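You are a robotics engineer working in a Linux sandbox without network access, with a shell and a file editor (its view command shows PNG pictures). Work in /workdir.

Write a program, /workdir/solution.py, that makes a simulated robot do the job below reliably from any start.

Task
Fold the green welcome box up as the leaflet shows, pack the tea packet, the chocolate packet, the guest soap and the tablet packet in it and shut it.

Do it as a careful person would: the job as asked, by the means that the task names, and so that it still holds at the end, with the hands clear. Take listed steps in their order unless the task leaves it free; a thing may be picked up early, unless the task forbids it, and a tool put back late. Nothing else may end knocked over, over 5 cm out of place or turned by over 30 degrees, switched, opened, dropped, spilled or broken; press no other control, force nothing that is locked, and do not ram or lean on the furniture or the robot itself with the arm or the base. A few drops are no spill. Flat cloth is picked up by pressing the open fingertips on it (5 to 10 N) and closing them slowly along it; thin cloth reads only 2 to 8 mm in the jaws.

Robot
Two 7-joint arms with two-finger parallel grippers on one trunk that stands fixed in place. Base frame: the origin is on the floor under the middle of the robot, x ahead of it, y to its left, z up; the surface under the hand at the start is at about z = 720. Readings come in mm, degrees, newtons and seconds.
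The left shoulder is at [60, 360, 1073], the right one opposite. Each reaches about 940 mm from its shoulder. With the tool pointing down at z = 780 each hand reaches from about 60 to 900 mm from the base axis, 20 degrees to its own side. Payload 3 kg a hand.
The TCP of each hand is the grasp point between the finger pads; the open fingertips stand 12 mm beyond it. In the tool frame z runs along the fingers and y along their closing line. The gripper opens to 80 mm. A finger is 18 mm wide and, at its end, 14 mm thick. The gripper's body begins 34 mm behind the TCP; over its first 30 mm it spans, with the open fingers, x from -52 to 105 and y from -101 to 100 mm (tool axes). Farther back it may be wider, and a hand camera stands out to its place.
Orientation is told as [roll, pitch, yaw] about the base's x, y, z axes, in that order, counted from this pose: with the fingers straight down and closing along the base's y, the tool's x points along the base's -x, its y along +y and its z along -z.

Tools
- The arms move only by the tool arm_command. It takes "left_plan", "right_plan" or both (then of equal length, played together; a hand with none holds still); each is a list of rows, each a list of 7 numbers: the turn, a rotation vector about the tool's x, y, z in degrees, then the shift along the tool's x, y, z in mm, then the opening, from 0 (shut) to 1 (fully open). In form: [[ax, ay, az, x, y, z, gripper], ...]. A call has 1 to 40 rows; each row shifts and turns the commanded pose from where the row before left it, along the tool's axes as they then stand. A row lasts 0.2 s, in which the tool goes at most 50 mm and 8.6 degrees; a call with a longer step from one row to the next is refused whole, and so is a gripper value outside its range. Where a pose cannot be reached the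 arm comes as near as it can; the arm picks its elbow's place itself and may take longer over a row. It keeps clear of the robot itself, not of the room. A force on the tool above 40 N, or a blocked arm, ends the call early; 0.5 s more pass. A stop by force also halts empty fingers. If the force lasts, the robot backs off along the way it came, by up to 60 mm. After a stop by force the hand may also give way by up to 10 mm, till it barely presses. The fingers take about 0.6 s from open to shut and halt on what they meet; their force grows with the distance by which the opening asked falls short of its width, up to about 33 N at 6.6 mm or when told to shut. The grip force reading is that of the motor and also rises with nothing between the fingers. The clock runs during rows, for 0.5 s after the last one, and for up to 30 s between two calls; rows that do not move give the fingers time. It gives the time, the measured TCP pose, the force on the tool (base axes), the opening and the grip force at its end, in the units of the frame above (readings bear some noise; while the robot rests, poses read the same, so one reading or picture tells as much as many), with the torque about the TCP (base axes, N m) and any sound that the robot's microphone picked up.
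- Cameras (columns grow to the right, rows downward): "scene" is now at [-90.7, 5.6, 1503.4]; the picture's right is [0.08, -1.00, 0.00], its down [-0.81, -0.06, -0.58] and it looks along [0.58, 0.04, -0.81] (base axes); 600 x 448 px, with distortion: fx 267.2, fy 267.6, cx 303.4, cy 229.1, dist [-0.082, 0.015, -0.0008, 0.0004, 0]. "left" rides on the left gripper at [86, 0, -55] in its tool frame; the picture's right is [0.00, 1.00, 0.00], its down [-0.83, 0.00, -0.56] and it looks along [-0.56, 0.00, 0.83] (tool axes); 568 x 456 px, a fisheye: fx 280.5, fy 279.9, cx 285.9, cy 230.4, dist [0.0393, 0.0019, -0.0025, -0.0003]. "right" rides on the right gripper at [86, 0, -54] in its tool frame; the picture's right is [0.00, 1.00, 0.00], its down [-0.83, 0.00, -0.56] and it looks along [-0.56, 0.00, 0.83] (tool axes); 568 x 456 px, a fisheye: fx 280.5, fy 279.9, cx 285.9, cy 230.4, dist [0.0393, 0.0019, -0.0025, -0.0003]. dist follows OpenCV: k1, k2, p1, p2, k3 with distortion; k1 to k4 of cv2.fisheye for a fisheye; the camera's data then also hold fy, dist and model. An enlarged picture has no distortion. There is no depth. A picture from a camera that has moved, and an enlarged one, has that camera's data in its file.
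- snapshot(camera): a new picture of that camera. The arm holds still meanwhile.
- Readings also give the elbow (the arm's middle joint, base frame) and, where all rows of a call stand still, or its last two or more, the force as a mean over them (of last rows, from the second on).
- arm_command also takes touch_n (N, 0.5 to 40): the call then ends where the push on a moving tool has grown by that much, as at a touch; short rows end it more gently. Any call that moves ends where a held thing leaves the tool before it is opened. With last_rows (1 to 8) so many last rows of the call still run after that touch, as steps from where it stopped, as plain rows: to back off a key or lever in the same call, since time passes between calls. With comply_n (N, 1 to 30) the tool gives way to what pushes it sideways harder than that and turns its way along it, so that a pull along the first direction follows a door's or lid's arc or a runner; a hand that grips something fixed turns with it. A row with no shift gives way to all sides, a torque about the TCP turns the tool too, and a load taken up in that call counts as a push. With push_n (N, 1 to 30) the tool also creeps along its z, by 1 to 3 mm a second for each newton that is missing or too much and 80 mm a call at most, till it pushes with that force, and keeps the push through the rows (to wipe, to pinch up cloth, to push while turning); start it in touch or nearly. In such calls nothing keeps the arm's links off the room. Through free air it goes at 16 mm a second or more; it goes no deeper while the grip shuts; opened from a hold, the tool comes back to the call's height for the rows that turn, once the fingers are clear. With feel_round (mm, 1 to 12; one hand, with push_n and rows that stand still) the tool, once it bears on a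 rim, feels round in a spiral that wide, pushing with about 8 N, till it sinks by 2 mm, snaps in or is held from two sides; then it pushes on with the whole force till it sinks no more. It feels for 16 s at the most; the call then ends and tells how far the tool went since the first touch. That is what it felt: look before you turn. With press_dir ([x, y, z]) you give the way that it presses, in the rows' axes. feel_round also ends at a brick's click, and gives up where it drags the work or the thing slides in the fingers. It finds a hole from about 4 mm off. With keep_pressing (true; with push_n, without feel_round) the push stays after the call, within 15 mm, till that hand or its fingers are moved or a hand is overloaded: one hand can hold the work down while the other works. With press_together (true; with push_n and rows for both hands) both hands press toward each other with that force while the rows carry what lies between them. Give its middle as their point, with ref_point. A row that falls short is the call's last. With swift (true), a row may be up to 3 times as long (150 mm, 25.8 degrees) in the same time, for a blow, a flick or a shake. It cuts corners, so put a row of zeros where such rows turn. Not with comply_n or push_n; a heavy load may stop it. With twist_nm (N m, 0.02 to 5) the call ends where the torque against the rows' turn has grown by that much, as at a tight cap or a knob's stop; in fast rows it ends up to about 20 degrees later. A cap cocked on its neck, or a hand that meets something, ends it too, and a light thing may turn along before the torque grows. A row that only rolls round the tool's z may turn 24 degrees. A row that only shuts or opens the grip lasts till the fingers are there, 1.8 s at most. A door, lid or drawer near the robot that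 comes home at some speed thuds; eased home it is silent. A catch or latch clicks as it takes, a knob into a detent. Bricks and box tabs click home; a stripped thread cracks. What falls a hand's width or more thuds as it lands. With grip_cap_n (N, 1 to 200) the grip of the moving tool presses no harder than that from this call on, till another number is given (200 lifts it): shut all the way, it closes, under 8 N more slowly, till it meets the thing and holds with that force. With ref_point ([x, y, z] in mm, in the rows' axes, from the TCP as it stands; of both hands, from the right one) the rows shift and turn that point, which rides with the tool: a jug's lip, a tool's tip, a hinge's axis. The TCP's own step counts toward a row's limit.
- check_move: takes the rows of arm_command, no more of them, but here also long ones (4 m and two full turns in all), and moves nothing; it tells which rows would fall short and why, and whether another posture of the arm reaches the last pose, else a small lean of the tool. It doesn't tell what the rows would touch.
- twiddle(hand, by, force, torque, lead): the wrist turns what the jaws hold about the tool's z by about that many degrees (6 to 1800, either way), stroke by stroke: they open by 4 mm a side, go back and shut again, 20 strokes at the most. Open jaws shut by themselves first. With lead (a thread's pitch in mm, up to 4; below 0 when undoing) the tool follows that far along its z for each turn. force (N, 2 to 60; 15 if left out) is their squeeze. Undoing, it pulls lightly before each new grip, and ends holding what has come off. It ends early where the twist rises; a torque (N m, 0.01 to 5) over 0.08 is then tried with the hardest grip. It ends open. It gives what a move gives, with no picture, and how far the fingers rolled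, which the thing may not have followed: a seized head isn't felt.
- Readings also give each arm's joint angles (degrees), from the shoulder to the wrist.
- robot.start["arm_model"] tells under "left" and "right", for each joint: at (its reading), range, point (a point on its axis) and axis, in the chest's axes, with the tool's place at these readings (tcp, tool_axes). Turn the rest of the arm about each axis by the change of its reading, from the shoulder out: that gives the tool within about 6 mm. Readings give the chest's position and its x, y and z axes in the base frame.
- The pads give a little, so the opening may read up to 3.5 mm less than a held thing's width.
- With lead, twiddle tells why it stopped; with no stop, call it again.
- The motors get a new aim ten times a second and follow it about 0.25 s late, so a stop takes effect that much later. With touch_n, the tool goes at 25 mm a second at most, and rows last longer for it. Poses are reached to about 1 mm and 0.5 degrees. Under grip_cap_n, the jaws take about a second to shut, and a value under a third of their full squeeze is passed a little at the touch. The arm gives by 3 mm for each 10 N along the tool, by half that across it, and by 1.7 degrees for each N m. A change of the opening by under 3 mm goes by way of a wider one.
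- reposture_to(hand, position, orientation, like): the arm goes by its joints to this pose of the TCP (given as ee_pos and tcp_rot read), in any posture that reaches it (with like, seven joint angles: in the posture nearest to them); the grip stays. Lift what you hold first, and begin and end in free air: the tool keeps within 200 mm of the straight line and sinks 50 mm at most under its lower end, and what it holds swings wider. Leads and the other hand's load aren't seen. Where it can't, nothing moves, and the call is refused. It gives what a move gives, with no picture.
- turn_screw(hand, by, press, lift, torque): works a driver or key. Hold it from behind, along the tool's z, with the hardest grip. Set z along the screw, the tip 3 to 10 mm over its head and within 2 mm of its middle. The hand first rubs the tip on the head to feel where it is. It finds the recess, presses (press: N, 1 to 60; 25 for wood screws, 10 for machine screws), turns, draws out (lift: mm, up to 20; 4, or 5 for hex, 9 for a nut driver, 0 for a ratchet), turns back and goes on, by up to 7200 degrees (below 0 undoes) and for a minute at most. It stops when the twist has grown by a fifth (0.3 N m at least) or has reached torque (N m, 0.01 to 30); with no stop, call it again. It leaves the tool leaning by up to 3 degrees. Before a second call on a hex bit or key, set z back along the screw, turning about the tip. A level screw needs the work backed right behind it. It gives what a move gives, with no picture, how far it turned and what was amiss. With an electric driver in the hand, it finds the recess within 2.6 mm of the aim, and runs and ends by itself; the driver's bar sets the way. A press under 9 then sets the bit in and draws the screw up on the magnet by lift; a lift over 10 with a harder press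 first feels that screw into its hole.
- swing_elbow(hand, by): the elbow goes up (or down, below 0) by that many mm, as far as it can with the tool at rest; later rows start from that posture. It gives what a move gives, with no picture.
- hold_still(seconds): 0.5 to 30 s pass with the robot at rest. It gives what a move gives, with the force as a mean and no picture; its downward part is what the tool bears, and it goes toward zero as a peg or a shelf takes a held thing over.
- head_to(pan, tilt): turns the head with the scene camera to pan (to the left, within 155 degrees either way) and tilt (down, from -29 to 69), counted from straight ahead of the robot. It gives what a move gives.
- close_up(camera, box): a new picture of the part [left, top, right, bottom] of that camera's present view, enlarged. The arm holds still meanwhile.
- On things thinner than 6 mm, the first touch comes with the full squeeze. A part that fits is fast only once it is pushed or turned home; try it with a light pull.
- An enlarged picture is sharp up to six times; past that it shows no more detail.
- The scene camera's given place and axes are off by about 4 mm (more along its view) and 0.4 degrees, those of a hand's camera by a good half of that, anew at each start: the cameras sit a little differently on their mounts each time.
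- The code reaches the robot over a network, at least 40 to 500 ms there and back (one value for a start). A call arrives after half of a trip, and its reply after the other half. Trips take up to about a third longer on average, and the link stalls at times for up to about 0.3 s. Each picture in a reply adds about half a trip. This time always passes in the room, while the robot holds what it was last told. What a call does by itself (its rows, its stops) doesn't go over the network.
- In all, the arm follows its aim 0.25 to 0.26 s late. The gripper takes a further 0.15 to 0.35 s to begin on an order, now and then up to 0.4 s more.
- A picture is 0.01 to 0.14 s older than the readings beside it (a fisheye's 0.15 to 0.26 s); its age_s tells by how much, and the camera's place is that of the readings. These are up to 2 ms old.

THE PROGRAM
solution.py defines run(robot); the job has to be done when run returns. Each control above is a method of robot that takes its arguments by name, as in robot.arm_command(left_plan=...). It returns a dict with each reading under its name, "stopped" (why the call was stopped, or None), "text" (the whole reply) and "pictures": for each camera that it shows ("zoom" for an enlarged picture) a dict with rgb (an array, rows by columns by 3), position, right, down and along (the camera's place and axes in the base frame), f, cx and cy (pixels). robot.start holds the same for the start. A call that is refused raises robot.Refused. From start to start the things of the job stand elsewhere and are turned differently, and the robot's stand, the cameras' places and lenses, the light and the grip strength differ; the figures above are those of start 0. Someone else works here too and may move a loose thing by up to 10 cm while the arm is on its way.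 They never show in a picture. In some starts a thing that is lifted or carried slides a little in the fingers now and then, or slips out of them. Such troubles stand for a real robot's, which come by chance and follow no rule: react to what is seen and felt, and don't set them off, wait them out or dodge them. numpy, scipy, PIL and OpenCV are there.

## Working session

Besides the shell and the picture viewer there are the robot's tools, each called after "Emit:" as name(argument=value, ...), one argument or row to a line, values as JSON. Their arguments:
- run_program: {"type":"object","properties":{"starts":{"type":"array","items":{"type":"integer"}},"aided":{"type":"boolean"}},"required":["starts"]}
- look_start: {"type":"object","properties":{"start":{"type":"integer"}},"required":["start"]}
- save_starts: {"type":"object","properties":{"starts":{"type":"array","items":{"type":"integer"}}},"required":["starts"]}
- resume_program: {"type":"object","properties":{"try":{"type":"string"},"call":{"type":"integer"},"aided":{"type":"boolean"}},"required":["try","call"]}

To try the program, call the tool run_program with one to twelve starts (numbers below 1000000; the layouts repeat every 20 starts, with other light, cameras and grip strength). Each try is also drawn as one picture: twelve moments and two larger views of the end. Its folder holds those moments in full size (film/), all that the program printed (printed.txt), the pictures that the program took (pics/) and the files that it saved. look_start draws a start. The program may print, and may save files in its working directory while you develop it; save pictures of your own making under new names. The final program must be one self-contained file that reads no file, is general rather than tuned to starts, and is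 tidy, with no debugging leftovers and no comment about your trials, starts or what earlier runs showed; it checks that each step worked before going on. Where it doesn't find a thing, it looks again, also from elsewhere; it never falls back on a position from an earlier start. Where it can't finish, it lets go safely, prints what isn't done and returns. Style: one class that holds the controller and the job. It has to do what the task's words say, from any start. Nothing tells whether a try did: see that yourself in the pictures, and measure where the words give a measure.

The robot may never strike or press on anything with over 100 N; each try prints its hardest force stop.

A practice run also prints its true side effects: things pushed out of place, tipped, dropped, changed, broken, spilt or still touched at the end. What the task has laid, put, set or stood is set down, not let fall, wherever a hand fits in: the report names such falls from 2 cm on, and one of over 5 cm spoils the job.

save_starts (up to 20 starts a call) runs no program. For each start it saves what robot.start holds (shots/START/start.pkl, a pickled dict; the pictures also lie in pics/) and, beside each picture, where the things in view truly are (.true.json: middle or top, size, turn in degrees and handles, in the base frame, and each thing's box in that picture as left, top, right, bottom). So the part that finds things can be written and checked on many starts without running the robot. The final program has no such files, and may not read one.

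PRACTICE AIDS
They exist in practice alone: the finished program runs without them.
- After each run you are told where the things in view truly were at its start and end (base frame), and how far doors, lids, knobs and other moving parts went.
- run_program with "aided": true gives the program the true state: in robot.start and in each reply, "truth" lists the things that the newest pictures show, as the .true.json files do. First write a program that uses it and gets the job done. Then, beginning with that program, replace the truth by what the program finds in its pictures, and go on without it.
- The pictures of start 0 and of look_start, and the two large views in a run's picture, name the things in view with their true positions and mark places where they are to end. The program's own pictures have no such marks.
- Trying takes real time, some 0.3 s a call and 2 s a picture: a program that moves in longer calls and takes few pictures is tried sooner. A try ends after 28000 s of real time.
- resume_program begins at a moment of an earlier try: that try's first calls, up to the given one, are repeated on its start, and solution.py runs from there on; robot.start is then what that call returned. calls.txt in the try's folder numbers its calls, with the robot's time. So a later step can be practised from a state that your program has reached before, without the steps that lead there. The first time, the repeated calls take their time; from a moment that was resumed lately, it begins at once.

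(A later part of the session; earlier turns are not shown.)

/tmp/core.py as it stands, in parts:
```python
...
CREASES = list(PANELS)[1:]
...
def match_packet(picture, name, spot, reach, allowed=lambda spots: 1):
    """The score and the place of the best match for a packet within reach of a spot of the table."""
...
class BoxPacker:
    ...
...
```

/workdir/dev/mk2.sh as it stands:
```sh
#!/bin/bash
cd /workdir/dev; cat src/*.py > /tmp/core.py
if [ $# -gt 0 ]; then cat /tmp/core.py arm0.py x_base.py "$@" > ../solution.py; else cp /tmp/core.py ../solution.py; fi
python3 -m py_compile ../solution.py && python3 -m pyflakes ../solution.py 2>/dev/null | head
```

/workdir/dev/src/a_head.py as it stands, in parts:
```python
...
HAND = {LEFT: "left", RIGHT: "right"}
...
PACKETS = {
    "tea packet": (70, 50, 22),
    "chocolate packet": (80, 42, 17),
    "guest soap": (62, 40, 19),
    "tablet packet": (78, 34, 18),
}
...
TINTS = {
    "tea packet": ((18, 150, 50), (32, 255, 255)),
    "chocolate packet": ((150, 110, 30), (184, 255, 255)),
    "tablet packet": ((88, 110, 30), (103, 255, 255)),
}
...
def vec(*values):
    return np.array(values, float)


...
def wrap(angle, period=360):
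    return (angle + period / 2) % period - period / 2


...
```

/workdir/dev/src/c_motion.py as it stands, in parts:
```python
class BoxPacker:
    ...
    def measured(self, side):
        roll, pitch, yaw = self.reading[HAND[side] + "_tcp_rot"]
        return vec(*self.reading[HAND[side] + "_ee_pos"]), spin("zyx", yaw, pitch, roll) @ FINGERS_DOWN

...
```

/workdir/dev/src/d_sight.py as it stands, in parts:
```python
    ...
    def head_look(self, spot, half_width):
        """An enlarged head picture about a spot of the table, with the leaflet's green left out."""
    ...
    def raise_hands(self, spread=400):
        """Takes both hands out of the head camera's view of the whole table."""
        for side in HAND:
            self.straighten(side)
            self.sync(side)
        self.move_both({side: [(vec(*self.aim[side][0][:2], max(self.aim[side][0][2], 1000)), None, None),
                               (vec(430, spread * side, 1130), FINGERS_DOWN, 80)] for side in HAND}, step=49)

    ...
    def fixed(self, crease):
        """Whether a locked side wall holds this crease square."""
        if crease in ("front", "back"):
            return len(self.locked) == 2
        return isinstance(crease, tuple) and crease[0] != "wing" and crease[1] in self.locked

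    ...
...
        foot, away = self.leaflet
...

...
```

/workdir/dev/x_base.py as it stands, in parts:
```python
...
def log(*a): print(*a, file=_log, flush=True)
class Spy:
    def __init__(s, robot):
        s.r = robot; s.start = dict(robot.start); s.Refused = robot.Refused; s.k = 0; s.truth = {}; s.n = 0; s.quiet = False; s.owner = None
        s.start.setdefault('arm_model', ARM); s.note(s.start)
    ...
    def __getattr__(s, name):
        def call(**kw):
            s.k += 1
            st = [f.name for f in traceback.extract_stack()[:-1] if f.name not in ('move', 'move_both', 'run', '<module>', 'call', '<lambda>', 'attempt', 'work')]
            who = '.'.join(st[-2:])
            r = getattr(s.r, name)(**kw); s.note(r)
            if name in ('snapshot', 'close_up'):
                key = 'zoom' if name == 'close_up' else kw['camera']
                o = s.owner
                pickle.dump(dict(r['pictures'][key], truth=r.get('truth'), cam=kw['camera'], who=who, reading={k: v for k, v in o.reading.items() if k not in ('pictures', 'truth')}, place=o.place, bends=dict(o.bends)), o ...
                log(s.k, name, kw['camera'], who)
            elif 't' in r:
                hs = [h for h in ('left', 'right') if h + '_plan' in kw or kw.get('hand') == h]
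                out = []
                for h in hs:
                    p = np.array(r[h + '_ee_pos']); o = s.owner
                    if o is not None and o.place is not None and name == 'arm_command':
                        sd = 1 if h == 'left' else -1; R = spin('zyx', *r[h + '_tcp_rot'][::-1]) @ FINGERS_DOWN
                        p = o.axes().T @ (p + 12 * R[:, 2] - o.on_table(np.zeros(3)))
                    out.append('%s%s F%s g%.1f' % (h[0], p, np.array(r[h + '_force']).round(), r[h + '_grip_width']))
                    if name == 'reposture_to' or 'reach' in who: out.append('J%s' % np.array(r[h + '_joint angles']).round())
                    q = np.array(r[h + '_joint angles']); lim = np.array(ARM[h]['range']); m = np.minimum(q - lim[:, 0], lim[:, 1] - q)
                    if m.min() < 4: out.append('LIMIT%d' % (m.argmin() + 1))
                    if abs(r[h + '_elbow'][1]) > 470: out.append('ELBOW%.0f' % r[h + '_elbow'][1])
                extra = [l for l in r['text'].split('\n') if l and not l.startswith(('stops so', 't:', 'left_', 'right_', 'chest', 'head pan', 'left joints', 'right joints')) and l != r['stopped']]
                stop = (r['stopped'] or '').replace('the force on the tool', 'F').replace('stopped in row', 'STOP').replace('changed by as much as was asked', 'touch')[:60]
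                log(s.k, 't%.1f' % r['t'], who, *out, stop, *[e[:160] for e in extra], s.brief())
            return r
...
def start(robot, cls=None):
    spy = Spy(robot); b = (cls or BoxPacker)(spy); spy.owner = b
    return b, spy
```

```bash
        lowest = sorted((patch.mean(0) for patch in patches), key=lambda middle: middle[0])[:2]
        if len(lowest) < 2:
            raise RuntimeError("the leaflet is not in view")
        across = lowest[0] - lowest[1]
        slant = -np.degrees(np.arctan(across[0] / across[1]))
        lines = []
        for yaw in slant + np.arange(-10, 11):
            view, spots = overhead(picture, vec(*np.mean(lowest, 0), yaw), 160)
            brightness = np.percentile(view[:80, :, 1], 70, axis=1)
            lines.append((brightness.min(), yaw, spots[brightness.argmin(), 80]))
        _, yaw, foot = min(lines, key=lambda line: line[0])
        self.leaflet = foot, vec(cos(yaw), sin(yaw))

    def open_table(self, spots):
        """Which of these spots are on the table and not under the leaflet."""
        foot, away = self.leaflet
        hidden = ((spots - foot) @ away > -15) & (np.abs((spots - foot) @ (-away[1], away[0])) < 240)
        return ~hidden & (spots[..., 0] > self.table_edge) & (spots[..., 0] < 900) & (np.abs(spots[..., 1]) < 600)

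    def find_packets(self):
        """Finds the packets that are not yet in the box; tells whether all were seen."""
        wanted = [name for name in PACKETS if name not in self.packed]
        self.packets = {}
        for spread in (400, 560):
            self.raise_hands(spread)
            pictures = {side: self.head_look((560, 290 * side), 110) for side in HAND}
            for name in wanted:
                score, place = max((match_packet(picture, name, vec(580, 290 * side), 310, self.open_table)
                                    for side, picture in pictures.items()), key=lambda match: match[0])
                if score > SURE_MATCH:
                    self.packets[name] = place
            if len(self.packets) == len(wanted):
                return True
        return False

    def survey(self):
        """Finds the blank, the table's edge and the leaflet."""
        self.raise_hands()
        self.reading = self.robot.head_to(pan=0, tilt=52)
        self.head_view = self.robot.snapshot(camera="scene")["pictures"]["scene"]
        self.other_green, self.head_error = None, np.zeros(6)
        wide = self.head_look((500, 0), 170)
        self.place = vec(FOLDING_X, 0, 0)
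        self.place = self.fit_blank(wide, self.guess_place(wide, {}, range(0, 360, 10)))
        blank = cv2.dilate(draw_box(wide, self.place, {}, zoom=1), np.ones((9, 9))) > 0
        self.other_green = wide, cv2.dilate(np.float32((wide["green"] > 0.3) & ~blank), np.ones((5, 5)))
        self.calibrate()
        self.find_table_edge(corrected(wide, self.head_error))
        self.find_leaflet(corrected(wide, self.head_error))
E
cat > src/f_packets.py <<'E'

    # ---- Handling the packets

    def holds(self, side, name):
        return -5 < self.gap(side) - PACKETS[name][1] < 4

    def finger_room(self, name, opening):
        """Whether fingers opened this much wider than a packet clear the packets beside it."""
        fingers = placed(rectangle(12, PACKETS[name][1] / 2 + opening / 2 + 16), self.packets[name])
        return not any(overlap(fingers, self.footprint(other, place))
                       for other, place in self.packets.items() if other != name)

    def held_offset(self, side, name):
        """How far the middle of the held packet lies beyond the fingers, seen from the hand's camera."""
        position, axes = self.measured(side)
        picture = self.close_up(HAND[side], (160, 170, 410, 420))
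        picture["position"] = picture["position"] - (position[2] - TABLE - PACKETS[name][2] - 1) * UP
        score, place = match_packet(picture, name, position, 36)
        return (position[:2] - place[:2]) @ axes[:2, 0] if score > 0.35 else 0.0

    def pick(self, name):
        """Grips a packet by the middle of its long sides and returns the hand that holds it."""
        _, width, height = PACKETS[name]
        for _ in range(6):
            if name not in self.packets:
                self.find_packets()
            if name not in self.packets:
                break
            guess = self.packets.pop(name)
            side = LEFT if guess[1] > 0 else RIGHT
            if abs(self.aim[-side][0][1]) < 200:
                self.park(-side)
            self.straighten(side)
            self.sync(side)

            def over(place, tips, gap):
                return self.upright(place, tips, side * (wrap(side * place[2] + 30, 180) - 30), gap)

            self.move(side, [over(guess, 130, 80), STAY], step=49)
            score, place = match_packet(self.close_up(HAND[side], (120, 40, 450, 290)), name, guess, 100)
            if score < SURE_MATCH:
                continue
            self.packets[name] = place
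            if np.linalg.norm(place[:2] - guess[:2]) > 30:
                continue
            gap = width + (16 if self.finger_room(name, 16) else 8)
            self.move(side, [over(place, height + 25, gap), over(place, height + 7, gap)])
            self.sync(side)
            if not self.move(side, [over(place, height - 11, gap)], step=5, touch_n=5):
                self.grip(side, 0, grip_cap_n=20)
                if self.holds(side, name) and abs(self.held_offset(side, name)) < 7:
                    return side
            self.withdraw(side, gap, 90)
        raise RuntimeError(f"could not pick up the {name}")

    def carry(self, side, name, path):
        """Carries the held packet along a path, and gives up if it slips out on the way."""
        self.packets.pop(name, None)
        if self.move(side, path, step=30) or not self.holds(side, name):
            raise RuntimeError(f"the {name} slipped out of the fingers")

    def set_down(self, side, name, depth):
        """Lowers the held packet, by this much at most, until it stands, and lets it go."""
        self.sync(side)
        self.shift(side, -depth * UP, step=3, touch_n=2)
        held = self.holds(side, name)
        self.withdraw(side, PACKETS[name][1] + 7)
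        if not held:
            raise RuntimeError(f"the {name} slipped out of the fingers")

    def put_aside(self, name):
        side = self.pick(name)
        spot, height = self.free_spot(name), PACKETS[name][2]
        self.carry(side, name, [(self.aim[side][0] + 30 * UP, None, 0), self.upright(spot, height + 19, 0, 0),
                                self.upright(spot, height - 3, 0, 0)])
        self.set_down(side, name, 13)
        self.packets[name] = spot

    def clear_table(self):
        """Puts aside the packets that lie where the box is to be folded."""
        while True:
            self.find_packets()
            crowding = [name for name, place in self.packets.items() if self.in_the_way(name, place)]
            if not crowding:
                return
            while crowding:
                name = max(crowding, key=lambda name: (self.finger_room(name, 16), abs(self.packets[name][1])))
                self.put_aside(name)
                crowding = [other for other in crowding if other != name and other in self.packets]

    def pack(self, name):
        """Sets a packet down in the box, on the hand's own side and on top of what lies there."""
        _, width, height = PACKETS[name]
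        side = self.pick(name)
        half = side if len(self.stacks[side]) < 2 else -side
        floor = 3 + sum(PACKETS[below][2] for below in self.stacks[half])
        across = (58 - width / 2) * half * side

        def at(u, v, tips):
            return self.pose(side, vec(u, v, tips), lean(), 0)

        self.carry(side, name, [(self.aim[side][0] + 30 * UP, None, 0), at(-25, 290, height + 19),
                                at(-25, 200, height + 19), at(-25, 170, height + 66)])
        along = np.clip(-2 - self.held_offset(side, name), -20, 2)
        self.carry(side, name, [at(-20, across, height + 66), at(along, across, height + 66),
                                at(along, across, max(floor + height - 3, 27))])
        self.set_down(side, name, 8 + 6 * (floor > 3))
        self.stacks[half].append(name)
        self.packed.append(name)
        self.move(side, [self.pose(side, vec(-25, across, 130), lean(), None)])
E
cat > src/g_walls.py <<'E'

    # ---- Folding the walls

    def hold_down(self, side, spot, turn, posture):
        """Sets the open fingertips down on a flat panel, ready to press."""
        self.reach(side, self.pose(side, vec(*spot, 25), turn, 80, (9, 0, 12)), posture)
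        self.sync(side)
        self.move(side, [self.pose(side, vec(*spot, 7), turn, 80, (9, 0, 12)), STAY], step=10)
        self.shift(side, -12 * UP, step=1, touch_n=2)

    def hold_side_panel(self, side):
        self.hold_down(side, (0, 190), lean(0, 20, -90), "side hold")

    def touch_table(self, side, pose, part):
        """Comes down from a pose just over the table until this part of the hand touches it."""
        self.settle(side, pose, step=10)
        self.sync(side)
        if not self.shift(side, -9 * UP, step=0.8, touch_n=1.5) or self.part_at(side, part)[2] > 2:
            raise RuntimeError("the fingertip did not reach the table beside the edge")

    def lift_front(self):
        """Drags the front edge up by friction, twice, so that the crease stays a little bent."""
        part, inward = (0, 14, 12), self.toward(LEFT, (1, 0, 0))

        def drag(first, last, newtons):
            self.push(LEFT, [STAY] * 5, newtons, inward)
            start = self.aim[LEFT][0]
            self.push(LEFT, [(start + 58.5 * ((cos(first) - cos(angle)) * inward + (sin(angle) - sin(first)) * UP),
                              None, None) for angle in steps(first, last, 3)], newtons, inward)
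            return start

        self.hold_down(RIGHT, (18, 0), lean(23, 0, 180), "bottom hold")
        self.reach(LEFT, self.pose(LEFT, vec(-120, 26, 25), lean(0, 0, -90), 0, part), "front edge")
        self.touch_table(LEFT, self.pose(LEFT, vec(-119, 26, 4), lean(0, 0, -90), 0, part), part)
        self.press(RIGHT, 26, -5)
        self.shift(LEFT, 2 * inward + 0.3 * UP, step=1)
        start = drag(0, 24, 10)
        for offsets in (((-7, 12),), ((-4, 1.5), (-1, 1.5))):
            self.move(LEFT, [(start + u * inward + z * UP, None, None) for u, z in offsets] + [STAY], step=8)
            self.sync(LEFT)
        drag(7, 45, 8)
        self.move(LEFT, [(start - 11 * inward + 22 * UP, None, None), (start - 11 * inward + 70 * UP, None, None)],
                  step=15)
        self.withdraw(RIGHT, distance=30)

    def fold_front(self):
        """Pushes the front wall well past upright, for it springs back."""
        def behind(angle, clearance=0):
            tilt = np.interp(angle, (15, 60, 120, 170), (0, 25, 25, 10))
            radius, overlap_z = (45, 0) if angle > 90 - tilt else (58.5, 13.5)
            u = -56.5 - radius * cos(angle) - 1.5 * sin(angle) + overlap_z * sin(tilt) - clearance
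            z = 1.5 + radius * sin(angle) - 1.5 * cos(angle) - overlap_z * cos(tilt)
            return self.pose(LEFT, vec(u, -40, max(z, 3)), lean(-tilt), 0, (-9, 0, 12))

        angle = self.bends["front"]
        self.hold_side_panel(RIGHT)
        self.reach(LEFT, behind(angle + 15, 25), "front push")
        self.settle(LEFT, behind(angle - 2, 5), step=10)
        self.press(RIGHT, 24, -2)
        self.move(LEFT, [behind(angle) for angle in steps(angle - 2, 137, 6)], step=8)
        self.wait(4)
        self.move(LEFT, [behind(angle) for angle in steps(137, 66, 11)] + [behind(66, 30)], step=10)
        self.withdraw(RIGHT, distance=30)

    def lift_edge(self, side, edge, inward, yaw, gap, posture, hold, newtons, height, twists):
        """Drags a flat edge up with one fingertip, then hands it over to the other, lower one.

        Returns the turn of the hand, the part of it that now bears the edge, and its roll."""
        lateral, half = spin("z", yaw)[:, 1], gap / 2 + 14
        face = -9 * np.sign(inward @ spin("z", yaw)[:, 0])
        first, second = (face, half, 12), (face, -half, 12)
        roll = np.degrees(np.arcsin((height - 1.5) / (2 * half)))
        pushing = self.toward(side, inward)

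        def turn(rolled, twist):
            turns = Rotation.from_rotvec([twist * np.cross(lateral, inward), rolled * np.cross(lateral, UP),
                                          np.cross(UP, inward)], degrees=True).as_matrix()
            return turns[0] @ turns[1] @ turns[2] @ spin("z", yaw)

        corner = vec(*edge, 0) + half * lateral - 4 * inward
        self.reach(side, self.pose(side, corner + 25 * UP, turn(-1.5, twists[0]), gap, first), posture)
        self.touch_table(side, self.pose(side, corner + 4 * UP, turn(-1.5, twists[0]), gap, first), first)
        hold()
        self.shift(side, 2 * pushing + 0.3 * UP, step=1)
        self.push(side, [STAY] * 5, newtons, pushing)
        corner = self.part_at(side, first)
        self.push(side, [self.pose(side, corner + share * height * UP + 1.2 * share ** 2 * inward,
                                   turn(share * (roll + 1.5) - 1.5, twists[0]), gap, first)
                         for share in steps(0, 1, 0.25)], newtons, pushing, step=3)
        corner, between = self.part_at(side, first), turn(roll, twists[1] + 2)
        other = corner - 2 * half * between @ FINGERS_DOWN[:, 1]
        self.push(side, [self.pose(side, corner, between, gap, first),
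                         self.pose(side, other, turn(roll, twists[1]), gap, second)], newtons, pushing, turn=2)
        return turn(roll, twists[1]), second, roll

    def fold_back(self):
        """Raises the back wall with the lid, by the edge of the flap, and bends it well past upright."""
        def far_edge(angle):
            return chain((59, 109.5, 52.4), (angle, 0.8 * min(angle, 14), 0.2 * min(angle, 14)))

        def under(angle, hinge, overlap_z):
            u, z, slope = far_edge(angle)
            along = UP if slope < 90 else vec(cos(slope), 0, sin(slope))
            return self.pose(LEFT, vec(hinge + u, v, z) - overlap_z * along, turn, 60, part)

        def swing(first, last, size):
            return [under(angle, np.interp(angle, (60, 80), (hinge, 56.5)), np.interp(angle, (60, 80), (10, 18)))
                    for angle in steps(first, last, size)]

        self.hold_side_panel(RIGHT)
        turn, part, _ = self.lift_edge(LEFT, (277.4, -22), vec(-1, 0, 0), 0, 60, "flap edge",
                                       lambda: self.press(RIGHT, 27, 2), 2.8, 24, (2.5, -2))
        u, v, z = self.part_at(LEFT, part)
        self.push(LEFT, [under(angle, u - far_edge(3.8)[0], far_edge(3.8)[1] - z) for angle in steps(3.8, 10, 1)],
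                  2.3, self.toward(LEFT, (-1, 0, 0)), step=15)
        u, v, z = self.part_at(LEFT, part)
        angle = np.interp(z + 10, [far_edge(angle)[1] for angle in range(20)], range(20))
        hinge = u - far_edge(angle)[0]
        self.move(LEFT, swing(angle, 35, 2) + swing(35, 139, 4), step=15)
        self.wait(5)
        self.move(LEFT, swing(139, 58, 6), step=30)
        self.shift(LEFT, 50 * UP)
        self.withdraw(RIGHT, distance=30)

    def front_pose(self, side, grip, angle, radius, gap, v=None):
        """The fingers astride the front wall as it stands at an angle, their tips this far from its crease."""
        usual_v, out, yaw = GRIPS[grip]
        point = vec(-56.5 - radius * cos(angle), usual_v if v is None else v, 1.5 + radius * sin(angle))
        return self.pose(side, point, lean(angle - 90, out, yaw), gap)

    def pinch_front(self, side, grip, angle, radius):
        self.reach(side, self.front_pose(side, grip, angle, 100, 38), grip)
        self.move(side, [self.front_pose(side, grip, angle, radius + 8, 38), STAY], step=15)
        self.sync(side)
        self.move(side, [self.front_pose(side, grip, angle, radius, 38), STAY], step=15)
        self.grip(side, 0, grip_cap_n=200)

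    def slide_box(self):
        """Takes the box by its front wall to where both arms reach it well."""
        angle, radius = self.bends["front"], 44 if self.packed else 24
        grip = "leaning pinch" if self.packed else "pinch"
        self.pinch_front(RIGHT, grip, angle, radius)
        self.place = self.working_place()
        self.settle(RIGHT, self.front_pose(RIGHT, grip, angle, radius, 0), step=15, turn=4)
        self.withdraw(RIGHT, 38, 80)

    def fold_ears(self, side):
        """Bends the back ear and then the front ear inward, each between the open fingers."""
        def fork(*points):
            return [self.pose(side, vec(*point[:3]), lean(*point[3:]), 80, (0, 40, 12)) for point in points]

        self.hold_side_panel(-side)
        self.reach(side, *fork((76, 215, 90, 0, 35, -75)), "ears")
        self.press(-side, 24)
        for path, way_out in ((BACK_EAR, BACK_EAR[:-5:-1] + BETWEEN_EARS), (FRONT_EAR, FRONT_EAR[:-4:-1] + AFTER_EARS)):
            self.move(side, fork(*path), step=14)
            self.wait(3)
            self.move(side, fork(*way_out), step=25)
            self.sync(side)
        self.withdraw(-side, distance=30)

    def raise_side(self, side):
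        """Lifts a side panel by its edge and folds its outer wall up against the ears."""
        self.pinch_front(-side, "pinch", 70, 24)
        _, part, roll = self.lift_edge(side, (-11, 219.2), vec(0, -1, 0), -90, 22, "side edge",
                                       lambda: self.press(-side, 14), 5, 15, (8, 2))
        u, v, z = self.part_at(side, part)
        first, radius = np.degrees(np.arctan2(15.5, v - 98.3)), np.hypot(15.5, v - 98.3)

        def behind(angle):
            reach = radius - np.interp(angle, (first, 25), (0, 3))
            point = vec(u, 98.3 + reach * cos(angle), reach * sin(angle) + z - 15.5)
            return self.pose(side, point, lean(-np.interp(angle, (25, 60), (roll, 22)), 0, -92), 22, part)

        self.move(side, [behind(angle) for angle in steps(first, 92, 3)], step=12)
        self.wait(3)
        self.move(side, [behind(angle) for angle in steps(92, 45, 8)], step=25)
        self.shift(side, self.toward(side, (10, 30, 30)))
        self.withdraw(-side, 38, 80)

    def brace(self, side):
        """Holds the front wall square, with the palm on the ears so that they keep the back wall up too."""
        def astride(angle, radius, gap, v):
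            return self.front_pose(side, "inward pinch", angle, radius, gap, v)

        def behind_lid(u, z, v=50):
            return self.pose(-side, vec(u, v, z), lean(), 0)

        self.reach(side, astride(76, 115, 36, 75), "inward pinch")
        self.settle(side, astride(76, 26, 36, 68), step=15)
        self.grip(side, 7)
        self.move(side, [astride(76, 21, 7, 70), astride(76, 21, 7, 76), STAY], step=2)
        self.move(side, [astride(76, 21, 7, 74.5), astride(76, 10, 7, 74.5)], step=1, touch_n=2)
        self.grip(side, 0, grip_cap_n=200)
        u, v, z = self.part_at(side)
        radius = np.hypot(u + 56.5, z - 1.5)
        self.move(side, [astride(84, radius, 0, v), STAY], step=3, turn=4)
        self.reach(-side, behind_lid(60, 260, 200), "lid push")
        self.move(-side, [behind_lid(160, 260), behind_lid(160, 190)])
        self.move(-side, [behind_lid(52, 195), STAY], step=15)
        self.move(side, [astride(93.5, radius, 0, v), STAY, STAY], step=3, turn=3)
        self.press(side, 14)
        self.move(-side, [behind_lid(100, 195)], step=8)
        self.move(-side, [behind_lid(110, 260), behind_lid(0, 260, 200)])

    def roll_side(self, side):
        """Rolls the inner wall over the ears and down into the box, until its tabs click home."""
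        def on_inner_wall(bends, radius):
            v, z, slope = chain((59.1, 6.75, radius), bends)
            return vec(-10, 98.3 + v + 1.5 * sin(slope), 1.5 + z - 1.5 * cos(slope))

        def pushing(bends, radius):
            point = on_inner_wall(bends, radius)
            if sum(bends) < 70:
                point = on_inner_wall(bends, 55) - (55 - radius) * vec(0, sin(20), cos(20))
            return self.pose(side, point, lean(0, 20), 52, (0, -40, 12))

        def hooking(bends, radius, out):
            point = on_inner_wall(bends, radius)
            gap = (99.8 - point[1]) / cos(out)
            return self.pose(side, point, lean(0, out), gap, (0, -gap / 2, 12))

        def squeezing(width, z, out, gap):
            return self.pose(side, vec(-10, 99.8, z), lean(0, out), gap, (0, width / 2, 12))

        if -side in self.locked:
            self.pinch_front(-side, "leaning pinch", 90, 32)
            self.press(-side, 14)
        else:
            self.brace(-side)
        angle = min(self.bends["outer", side], 50)
        position, axes, gap = start = pushing((angle - 8, 0, 0), 43)
        self.reach(side, (position + self.toward(side, (0, 15, 30)), axes, gap), "roll")
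        self.move(side, [start], step=15)
        self.sync(side)
        self.move(side, [pushing(bends, 43) for bends in ((angle + 10, 4, 4), (65, 8, 8), (80, 10, 10), (92, 12, 12),
                                                          (92, 30, 15))]
                  + [pushing((92, 45, 18), 47), hooking((90, 60, 20), 39, 20), STAY], step=10)
        self.move(side, [hooking((90, 70, 30), 41, 17), hooking((90, 80, 40), 42, 10), hooking((90, 88, 50), 42, 3),
                         STAY], step=10)
        self.clicks = 0
        self.move(side, [squeezing(31, 22, 0, 31), STAY, squeezing(24, 22, 0, 24)], step=4)
        z = 24
        for _ in range(5):
            if self.gap(side) < 11.5:
                break
            width = min(self.gap(side), 20)
            self.move(side, [squeezing(width, z, 0, 0), STAY, squeezing(width - 2, z + 1, 4, 0), STAY,
                             squeezing(width - 3, z + 1, 0, 0), STAY], step=3, turn=2)
            z = self.part_at(side)[2]
        self.sync(side)
        self.move(side, [squeezing(self.gap(side), z, 0, 0), STAY, STAY], grip_cap_n=12)
        self.push(side, [STAY] * 10, 28, -UP)
        self.push(side, [STAY] * 3, 3, -UP)
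        self.withdraw(side, 48)
        self.withdraw(-side, 36, 80)
E
cat > src/h_lid.py <<'E'

    # ---- Shutting the lid

    def hold_box(self, side):
        """Holds the packed box by its front wall, clear of the packets and of the lid's bent parts."""
        if self.bends["wing", side] < 30:
            self.pinch_front(side, "leaning pinch", 90, 44)
        else:
            self.reach(side, self.inner_finger(side, -65, 110, 80), "pinch")
            self.move(side, [self.inner_finger(side, -48, 70, 80), self.inner_finger(side, -48, 47, 80), STAY], step=15)
            self.sync(side)
            self.move(side, [self.inner_finger(side, -47.5, 45, 18), STAY], step=8)
            self.grip(side, 0, grip_cap_n=200)
        self.press(side, 13)

    def release_box(self, side):
        if self.bends["wing", side] < 30:
            self.withdraw(side, 24, 80)
        else:
            self.withdraw(side, 18, 2)
            self.move(side, [self.inner_finger(side, -45, 47, 80), STAY, self.inner_finger(side, -45, 70, 80),
                             self.inner_finger(side, -65, 110, 80)], step=8)
            self.shift(side, self.toward(side, (0, 200, 0)))

    def inner_finger(self, side, u, z, gap):
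        """The upright hand across the front wall, placed by the finger that is inside the box."""
        return self.pose(side, vec(u, 38, z), lean(0, 0, -90), gap, (0, gap / 2, 12))

    def on_open_lid(self, u, v, z):
        """A point given for an upright lid, moved with the lid as it stands."""
        return vec(u - (z - 60.5) * sin(self.bends["lid"]), v, z)

    def fold_flap(self):
        def astride(angle, gap, v=63, radius=33):
            point = self.on_open_lid(56.5, v, 170) + radius * vec(-sin(angle), 0, cos(angle))
            return self.pose(LEFT, point, lean(-angle, 62, 90), gap)

        angle = max(self.bends["flap"], 0)
        self.hold_box(RIGHT)
        self.reach(LEFT, astride(angle, 44, 120, 50), "flap")
        self.move(LEFT, [astride(angle, 44), STAY], step=15)
        self.grip(LEFT, 0, grip_cap_n=200)
        self.move(LEFT, [astride(angle, 0) for angle in steps(angle, 95, 8)] + [STAY] * 3)
        self.move(LEFT, [astride(angle, 0) for angle in steps(95, 52, 8)]
                  + [astride(52, 32), STAY, astride(52, 32, 120, 50)], step=20)
        self.release_box(RIGHT)

    def fold_wing(self, side):
        def behind(angle, radius, turn):
            point = self.on_open_lid(56.5 - radius * sin(angle) + 1.5 * cos(angle),
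                                     87 + radius * cos(angle) + 1.5 * sin(angle), 116)
            return self.pose(side, point, spin("z", turn) @ lean(0, 62, 90), 40, (9, -20 - 14 * (angle > 90 + turn), 12))

        path = [behind(*point) for point in WING]
        self.hold_box(-side)
        self.reach(side, (path[0][0] + self.toward(side, (0, 50, 20)), *path[0][1:]), "wing")
        self.move(side, [path[0], STAY], step=15)
        self.sync(side)
        self.move(side, path[1:] + [STAY], step=10)
        self.wait(3)
        self.move(side, path[:2:-1], step=20)
        self.shift(side, self.toward(side, (0, 60, 30)))
        self.release_box(-side)

    def lower_lid(self):
        """Squeezes both wings in and swings the lid forward by them, so that they enter the box."""
        def both(*points, **options):
            def beside(side, angle, radius, v):
                point = vec(56.5 - radius * sin(angle) - 3 * cos(angle), v, 60.5 + radius * cos(angle) - 3 * sin(angle))
                turn = spin("yz", -np.interp(angle, (0, 25, 75), (0, 25, 35)), 4) @ lean(0, 55, 90)
                return self.pose(side, point, turn, 0, (9, 0, 12))
            if options.pop("reach", False):
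                for side in HAND:
                    self.reach(side, beside(side, *points[0]), "lid clamp")
            else:
                self.move_both({side: [beside(side, *point) for point in points] + [STAY] for side in HAND}, **options)

        first = float(np.clip(self.bends["lid"], 0, 40))
        both((first, 100, 135), reach=True)
        both((first, 93, 104), step=15)
        for side in HAND:
            self.sync(side)
        both((first, 93, 104), (first, 93, 84), step=4)
        both(*[(angle, np.interp(angle, (0, 2, 8, 30), (93, 91, 89.5, 88)), 84) for angle in steps(first, 70, 4)], step=8)
        self.wait(3)
        both((70, 88, 100), (62, 90, 130), step=8)

    def tuck_flap(self):
        """Bends the flap in behind the front wall and presses the lid shut, with a backstop behind the box."""
        def backstop(u, z):
            return self.pose(RIGHT, vec(u, 0, z), spin("xyz", -15, 30, 180), 80, (-9, 0, 12))

        def turned(twist):
            return spin("zxy", twist, -24, -np.interp(twist, (13, 29), (7, 0)))

        def on_flap(lid, flap):
            slope = lid + flap
            outward = vec(cos(slope), 0, sin(slope))
            point = vec(56.5 - 109.5 * sin(lid) - 31 * sin(slope), 25, 60.5 + 109.5 * cos(lid) + 31 * cos(slope))
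            point += outward * (1.5 + max(0, -14 * turned(13)[:, 1] @ outward))
            return self.pose(LEFT, point, turned(13), 80, (-9, 40, 12))

        def on_lid(lid, twist, deeper=0):
            point = vec(59.5 - 109.5 * sin(lid), -45, 62 + 109.5 * cos(lid) - deeper)
            return self.pose(LEFT, point, turned(twist), 80, (0, -40, 12))

        self.reach(RIGHT, backstop(85, 130), "backstop")
        self.move(RIGHT, [backstop(66, 44), STAY], step=20)
        self.sync(RIGHT)
        self.move(RIGHT, [backstop(58.5, 44), STAY], step=4)
        position, axes, gap = start = on_flap(41.5, 40)
        self.reach(LEFT, (position + 40 * UP, axes, gap), "tuck")
        self.move(LEFT, [start], step=10)
        for points in (((46, 52), (50, 65), (53, 80)), ((55, 92), (56, 104)), ((58, 114),), ((63, 116), (69, 114))):
            self.move(LEFT, [on_flap(*point) for point in points] + [STAY], step=6)
        self.move(LEFT, [on_lid(69, 21), STAY] + [on_lid(angle, 29) for angle in (70, 76, 83, 90)]
                  + [STAY, on_lid(90, 29, 4), STAY], step=6, turn=4)
        self.wait(4)
        self.shift(LEFT, self.toward(LEFT, (-10, 0, 80)), step=15)
        self.shift(RIGHT, self.toward(RIGHT, (15, 0, 0)), step=8)
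        self.shift(RIGHT, self.toward(RIGHT, (10, 0, 100)))
E
cat > src/i_job.py <<'E'

    # ---- The job

    def working_place(self):
        return vec(FOLDING_X, 0, 0) if self.bends["back"] > 60 else self.starting_place()

    def out_of_place(self):
        x, y, yaw = np.abs(self.place - self.working_place())
        if self.bends["back"] > 60:
            return x > 25 or y > 30 or yaw > 6
        return x > 9 or y > 25 or yaw > 4

    def make_room(self):
        """Clears the folding place and brings the blank or the box onto it."""
        if not self.cleared:
            self.clear_table()
            self.cleared = True
        elif self.bends["front"] > 60:
            self.slide_box()
        else:
            self.slide_blank()

    def steps_left(self):
        """The steps that are not yet done, in order: name, action and the bends it should leave."""
        bends, square = self.bends, dict.fromkeys(("front", "back"), 90)
        job = [("lift the front edge", bends["front"] > 11, self.lift_front, {"front": 16}),
               ("fold the front wall", bends["front"] > 62, self.fold_front, {"front": 78}),
               ("fold the back wall", bends["back"] > 62, self.fold_back, {"back": 78})]
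        for side in HAND:
            ears = {(name, side): 68 for name in ("front ear", "back ear")}
            job.append((f"fold the {HAND[side]} ears", min(bends[ear] for ear in ears) > 45,
                        partial(self.fold_ears, side), ears))
        for side in HAND:
            job.append((f"raise the {HAND[side]} wall", bends["outer", side] > 22,
                        partial(self.raise_side, side), {("outer", side): 42}))
        for side in (RIGHT, LEFT):
            wall = {(name, side): 90 for name in SIDE_PANELS if name != "wing"}
            job.append((f"roll in the {HAND[side]} wall", side in self.locked,
                        partial(self.roll_side, side), {**square, **wall}))
        job += [(f"pack the {name}", name in self.packed, partial(self.pack, name), {}) for name in PACKETS]
        lowered = bends["lid"] > 30
        job.append(("fold the flap", lowered or bends["flap"] > 30, self.fold_flap, {"flap": 47}))
        for side in HAND:
            job.append((f"fold the {HAND[side]} wing", lowered or bends["wing", side] > 55,
                        partial(self.fold_wing, side), {("wing", side): 72}))
        job.append(("lower the lid", lowered, self.lower_lid, {"lid": 42, ("wing", LEFT): 90, ("wing", RIGHT): 90}))
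        job.append(("shut the lid", bends["lid"] > 84 and bends["flap"] > 80, self.tuck_flap, {"lid": 90, "flap": 90}))
        if not self.cleared or self.out_of_place() and not lowered:
            job.insert(0, ("make room", False, self.make_room, {}))
        return [(name, action, expected) for name, done, action, expected in job if not done]

    def attempt(self, name, action):
        try:
            action()
            self.park(LEFT, RIGHT)
            return True
        except (RuntimeError, self.robot.Refused) as trouble:
            print(f"Trouble while trying to {name}: {trouble}")
            self.let_go()
            return False

    def work(self):
        """Does one step after the other, looks whether it has worked, and tries it again if not."""
        if not any(self.attempt("find the blank", self.survey) for _ in range(3)):
            print("Nothing is done: the blank and the leaflet were not found.")
            return
        tries = Counter()
        while self.steps_left():
            name, action, expected = self.steps_left()[0]
            tries[name] += 1
            if tries[name] > (12 if name == "make room" else 5):
                print("Not done:", ", ".join(step[0] for step in self.steps_left()))
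                return
            self.attempt(name, action)
            self.attempt("look at the box", partial(self.look_at_box, expected))
            for side in HAND:
                if self.bends["outer", side] > 82 and self.bends["top", side] + self.bends["inner", side] > 150:
                    self.locked.add(side)
            self.bends.update({name: 90.0 for name in CREASES if self.fixed(name)})
        print("The box is folded, packed and shut.")


def run(robot):
    BoxPacker(robot).work()
E
python3 - <<'E'
s=open('/workdir/dev/src/a_head.py').read()
s=s.replace('from itertools import permutations','from collections import Counter\nfrom functools import partial\nfrom itertools import permutations')
s=s.replace('TIP = (0, 0, 12)\n','TIP = (0, 0, 12)\nHAND_CAMERA = (86, 0, -55)\nSURE_MATCH = 0.5\n')
s=s.replace('''# name: (length, width''','''# Ways to pinch the front wall: where along it (v), the hand's outward lean and its yaw.
GRIPS = {"pinch": (45, 10, -90), "leaning pinch": (62, 22, -90), "inward pinch": (73, 15, 90)}

# The way of a fingertip round the ears: (u, v, z) and the hand's lean (back, out, yaw).
BACK_EAR = [(76, 190, 45, 0, 35, -75), (76, 136, 30, 0, 35, -75), (52, 140, 28, 0, 30, -74),
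            (38, 136, 31, 0, 29, -67), (26, 126, 32, 0, 27, -56), (18, 113, 32, 0, 23, -44),
            (15, 97, 32, -1, 20, -32), (17, 82, 32, -4, 17, -20), (25, 66, 35, -8, 20, -8)]
BETWEEN_EARS = [(26, 150, 50, 0, 27, -56), (10, 180, 110, 0, 27, -30), (-85, 180, 90, -18, 30, 20)]
FRONT_EAR = [(-85, 175, 50, -18, 30, 20), (-82, 131, 28, -18, 30, 20), (-63, 130, 32, -15, 30, 18),
             (-51, 125, 34, -11, 30, 16), (-41, 116, 37, -7, 30, 13), (-31, 105, 38, -3, 30, 5),
             (-20, 93, 38, 0, 30, 0), (-19, 80, 38, 0, 30, 0), (-26, 67, 36, 0, 30, 0)]
AFTER_EARS = [(-22, 120, 42, 0, 30, 0), (-22, 150, 110, 0, 20, 0)]

# The way of a fingertip behind a wing: the wing's bend, the distance from its crease, the hand's turn.
WING = [(-25, 40, 0), (0, 36, 0), (20, 36, 0), (40, 36, 4), (60, 36, 10), (80, 36, 16), (100, 36, 22),
        (110, 37, 26), (120, 28, 28), (134, 28, 28)]

# name: (length, width''')
open('/workdir/dev/src/a_head.py','w').write(s)
s=open('/workdir/dev/src/c_motion.py').read()
s=s.replace('''        self.packed = []
''','''        self.locked = set()  # the sides whose inner wall is home
        self.cleared = False
        self.packed = []
        self.stacks = {side: [] for side in HAND}
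''')
open('/workdir/dev/src/c_motion.py','w').write(s)
E
./mk2.sh; python3 t19.py | grep -v soap.*0.[1-4]. | cut -c1-120
```

```text
0 [365.  25.   1.] 387.0 [ 56. 146.][ -56. -146.]>[387.   0.   0.] 0.1s
1 [361.  70. -24.] 388.0 [-56. 146.][ 180 -135]>[388.   0.   0.] 0.1s
2 [381.  96. -16.] 365.0 [ 56. 146.][ -56. -146.]>[365.   0.   0.] 0.1s
3 [447.  24.  84.] 424.0 [ 56. 146.][ -56. -146.]>[397.  80.   0.] [ 56. 146.][ -56. -146.]>[424.   0.   0.] 0.3s
4 [476. -33.  -2.] 438.0 [ 56. 146.][  56. -146.]>[438.   0.   0.] 0.1s
5 [442.  71.  15.] 433.0 [ 56. 146.][  56. -146.]>[433.   0.   0.] 0.1s
6 [438.  25.  -7.] 418.0 [ 56. 146.][  56. -146.]>[418.   0.   0.] 0.1s
7 [641.  92. 182.] 465.0 [ -56. -146.][277.  45.]>[502.  67. -49.] [-56. 146.][  56. -146.]>[465.   0.   0.] 0.4s
8 [393. -62.  23.] 453.0 [180 135][ -56. -146.]>[453.   0.   0.] 0.1s
9 [434. -92.   4.] 465.0 [ 56. 146.][ -56. -146.]>[465.   0.   0.] 0.1s
10 [415. 107.  15.] 428.0 [ 56. 146.][  56. -146.]>[428.   0.   0.] 0.1s
11 [443.  59.  21.] 465.0 [ 56. 146.][ -56. -146.]>[465.   0.   0.] 0.1s
12 [517.  94. -89.] 453.0 [-56. 146.][  56. -146.]>[453.   0.   0.] 0.2s
13 [448. -17.  23.] 462.0 [ 56. 146.][ -56. -146.]>[462.   0.   0.] 0.2s
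14 [552.  18. 234.] 465.0 [-115.  -85.][277.  45.]>[475.  25. -36.] [ 56. 146.][ -56. -146.]>[465.   0.   0.] 0.3s
15 [410.  65. -26.] 436.0 [-56. 146.][ 180 -135]>[436.   0.   0.] 0.1s
16 [407. 154. -28.] 445.0 [-56. 146.][  56. -146.]>[445.   0.   0.] 0.1s
17 [399. -21. -35.] 448.0 [-56. 146.][ 180 -135]>[448.   0.   0.] 0.2s
18 [479.  52. 239.] 443.0 [-115.  -85.][277.  45.]>[439.  35. -37.] [ 56. 146.][ -56. -146.]>[443.   0.   0.] 0.3s
19 [388. -46. -24.] 458.0 [-56. 146.][ 180 -135]>[458.   0.   0.] 0.1s
1 [361.  70. -24.] [357.9  69.3 -24.3] [ 5.5  1.2 -3.2 -0.7 -0.4  0.1] 0.3 0.4 8337.347 8158.541
    5 tea packet 0.93 [565.2 374.  124. ] ([567.0, 378.0, 731.0], 121.0) 1.5s
    5 chocolate packet 0.76 [636.5 245.1 136. ] ([639.0, 247.0, 728.0], 138.0) 1.5s
    5 guest soap 0.68 [632.2 246.5 136. ] ([503.0, -205.0, 729.0], 59.0) 1.5s
    6 guest soap 0.96 [ 502.4 -203.7   60. ] ([503.0, -205.0, 729.0], 59.0) 1.4s
    6 tablet packet 1.00 [ 530.6 -331.7   68. ] ([530.0, -331.0, 729.0], 68.0) 1.4s
7 [641.  92. 182.] [633.5  83.4 181.6] [ 5.9  7.1  2.1  0.1 -0.6  0.4] 0.3 0.9 11982.026 11559.701
    5 tea packet 1.00 [538.8 378.8 144. ] ([540.0, 380.0, 731.0], 142.0) 1.4s
    5 chocolate packet 1.01 [645.2 399.8  68. ] ([645.0, 400.0, 728.0], 69.0) 1.4s
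    5 guest soap 0.51 [567.2 359.2   8. ] ([526.0, -193.0, 729.0], 14.0) 1.5s
    6 guest soap 0.98 [ 526.  -193.3   16. ] ([526.0, -193.0, 729.0], 14.0) 1.1s
    6 tablet packet 0.99 [ 617.7 -267.9   60. ] ([615.0, -268.0, 729.0], 58.0) 1.1s
12 [517.  94. -89.] [527.  104.9 -88.9] [ -6.2 -10.5  -5.8   0.1   0.7  -0. ] 0.2 0.6 13181.983 12514.831
    5 tea packet 0.96 [741.1 242.2  36. ] ([739.0, 242.0, 731.0], 36.0) 1.1s
    5 chocolate packet 0.93 [698.  357.3  88. ] ([695.0, 355.0, 728.0], 87.0) 1.1s
    5 guest soap 0.76 [695.5 348.4  84. ] ([454.0, -287.0, 729.0], 80.0) 1.1s
    6 guest soap 0.97 [ 452.7 -287.4   80. ] ([454.0, -287.0, 729.0], 80.0) 1.1s
    6 tablet packet 1.01 [ 645.9 -321.2   16. ] ([648.0, -322.0, 729.0], 17.0) 1.1s
18 [479.  52. 239.] [475.4  53.9 238.6] [ 5.3 -1.9 -2.6  0.2  0.4  0.5] 0.2 0.5 712.87274 491.15744
    5 tea packet 0.88 [772.5 275.2  12. ] ([775.0, 272.0, 731.0], 12.0) 1.1s
    5 chocolate packet 1.01 [464.8 514.2  80. ] ([467.0, 513.0, 728.0], 79.0) 1.1s
    5 guest soap 0.66 [771.8 268.9  12. ] ([573.0, -247.0, 729.0], 114.0) 1.1s
    6 guest soap 0.98 [ 575.4 -246.1  116. ] ([573.0, -247.0, 729.0], 114.0) 1.1s
    6 tablet packet 0.99 [ 693.5 -147.3  152. ] ([694.0, -150.0, 729.0], 153.0) 1.0s
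```

```bash
cd /workdir/dev; python3 - <<'E'
s=open('src/d_sight.py').read()
a=s.index('    def open_table'); b=s.index('    def survey')
s=s[:a]+'''    def open_table(self, spots):
        """Which of these spots are on the table, not under the leaflet and not taken by a known thing."""
        foot, away = self.leaflet
        free = ((spots - foot) @ away < -15) | (np.abs((spots - foot) @ (-away[1], away[0])) > 240)
        for place in self.packets.values():
            free &= np.linalg.norm(spots - place[:2], axis=2) > 36
        if self.locked:
            free &= (np.abs(spots - self.place[:2]) > (75, 110)).any(2)
        return free & (spots[..., 0] > self.table_edge) & (spots[..., 0] < 900) & (np.abs(spots[..., 1]) < 600)

    def find_packets(self):
        """Finds the packets that are not yet in the box, the coloured ones first."""
        wanted = sorted((name for name in PACKETS if name not in self.packed), key=lambda name: name not in TINTS)
        self.packets = {}
        for spread in (400, 560):
            self.raise_hands(spread)
            pictures = {side: self.head_look((560, 290 * side), 110) for side in HAND}
            for name in (name for name in wanted if name not in self.packets):
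                score, place = max((match_packet(picture, name, vec(580, 290 * side), 310, self.open_table)
                                    for side, picture in pictures.items()), key=lambda match: match[0])
                if score > SURE_MATCH:
                    self.packets[name] = place
            if len(self.packets) == len(wanted):
                return

'''+s[b:]
open('src/d_sight.py','w').write(s)
s=open('src/a_head.py').read().replace('SURE_MATCH = 0.5','SURE_MATCH = 0.6'); open('src/a_head.py','w').write(s)
s=open('x_base.py').read()
s=s.replace("place=o.place, bends=dict(o.bends))","place=o.place, bends=dict(o.bends), error=o.head_error, packed=list(o.packed), locked=set(o.locked), packets=dict(o.packets))")
s=s.replace("'attempt', 'work')]","'attempt', 'work', 'shift', 'push', 'grip', 'close_up', 'settle', 'both', 'head_look', '<genexpr>', '<dictcomp>', '_run_code', '_run_module_as_main')]").replace("st[-2:]","st[:1] + st[1:][-1:]")
s=s.replace("s.n = 0;","s.n = 0; s.t = 0;").replace("            elif 't' in r:\n","            elif 't' in r:\n                s.t = r['t']\n")
open('x_base.py','w').write(s)
E
cat > x3.py <<'E'
import zlib, base64
STATE = None; STOP = None; SKIP = ()
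TN = {'front': 'front wall', 'back': 'back wall', 'lid': 'lid', 'flap': 'tuck flap', 'front ear': 'front ear', 'back ear': 'back ear', 'wing': 'lid wing', 'outer': 'outer wall', 'top': 'wall top', 'inner': 'inner wall'}
KEEP = 'place bends packets packed locked cleared stacks table_edge leaflet head_error posture'.split()
class Done(Exception): pass
class Dev(BoxPacker):
    def report(s):
        spy = s.robot; T = {k: t for k, t in spy.truth.items() if t['k'] >= spy.k - 1}; out = []
        for c in CREASES:
            n = TN[c] if isinstance(c, str) else HAND[c[1]] + ' ' + TN[c[0]]; t = T.get(n, {}).get('now')
            if s.fixed(c) or abs(s.bends[c]) < 3 and abs(t or 0) < 3: continue
            out.append('%s %.0f/%s' % (c if isinstance(c, str) else HAND[c[1]][0].upper() + c[0].replace(' ', '')[:6], s.bends[c], '?' if t is None else '%.0f' % t))
        t = T.get('green welcome box')
        log('==   see', s.place, 'err', None if t is None else np.r_[s.place[:2] - t['centre'][:2], wrap(s.place[2] - t['yaw'] - 90)], ', '.join(out))
    def look_at_box(s, expected=None):
        super().look_at_box(expected); s.report()
    def calibrate(s):
        super().calibrate(); s.report(); log('==   head error', s.head_error)
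    def survey(s):
        if STATE:
            d = pickle.loads(zlib.decompress(base64.b64decode(STATE))); s.__dict__.update(d); s.look_at_box(); return
        super().survey(); log('==   edge %.0f' % s.table_edge, 'leaflet', s.leaflet[0], '%.1f' % np.degrees(np.arcsin(s.leaflet[1][1])))
    def find_packets(s):
        super().find_packets(); T = s.robot.truth
        log('==   packets', *['%s %s%s' % (n[:3], p.round(), '' if n not in T or np.linalg.norm(p[:2] - T[n]['centre'][:2]) < 7 else 'TRUE%s' % T[n]['centre']) for n, p in s.packets.items()])
    def held_offset(s, side, name):
        r = super().held_offset(side, name); t = s.robot.truth.get(name); p, R = s.measured(side)
        log('     offset %.1f' % r, t and ('true %.1f' % ((p[:2] - t['centre'][:2]) @ R[:2, 0]), t['tilt'], t['k'] == s.robot.k)); return r
    def let_go(s):
        log('==   TROUBLE', traceback.format_exc().strip().split('\n')[-1][:170]); super().let_go()
    def attempt(s, name, action):
        if name not in ('look at the box', 'find the blank'):
            d = {k: getattr(s, k) for k in KEEP}
            d['head_view'] = dict(s.head_view, rgb=np.zeros_like(s.head_view['rgb']))
            d['other_green'] = ({k: v for k, v in s.other_green[0].items() if k not in ('rgb', 'green', 'counts')}, s.other_green[1])
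            open('state_%d.txt' % s.robot.k, 'w').write(base64.b64encode(zlib.compress(pickle.dumps(d))).decode())
            log('== STEP', name, 'call', s.robot.k, 't%.0f' % s.robot.t, 'real %.0f' % (time.time() - T0), 'clicks', s.clicks)
            if STOP and name.startswith(STOP): raise Done()
        return super().attempt(name, action)
def run(robot):
    global T0; T0 = time.time()
    b, spy = start(robot, Dev)
    try: b.work()
    except Done: pass
    except Exception: log('== CRASH', traceback.format_exc()); raise
    log('== END t%.0f' % spy.t, 'real %.0f' % (time.time() - T0))
E
cat > mk3.sh <<'E'
#!/bin/bash
# mk3.sh [stop step] [run call]
cd /workdir/dev; : > /tmp/opt.py
[ -n "$1" ] && echo "STOP = '$1'" >> /tmp/opt.py
[ -n "$2" ] && echo "STATE = '$(cat ../runs/$2/state_$3.txt)'" >> /tmp/opt.py
./mk2.sh x3.py /tmp/opt.py
E
cat > sum.sh <<'E'
#!/bin/bash
for d in /workdir/runs/$1*; do echo "#### $(basename $d)"; grep '^==' $d/log.txt | cut -c4-${2:-200}; done
E
chmod +x mk3.sh sum.sh; ./mk3.sh 'fold the left ears'
```

```text
(no output)
```

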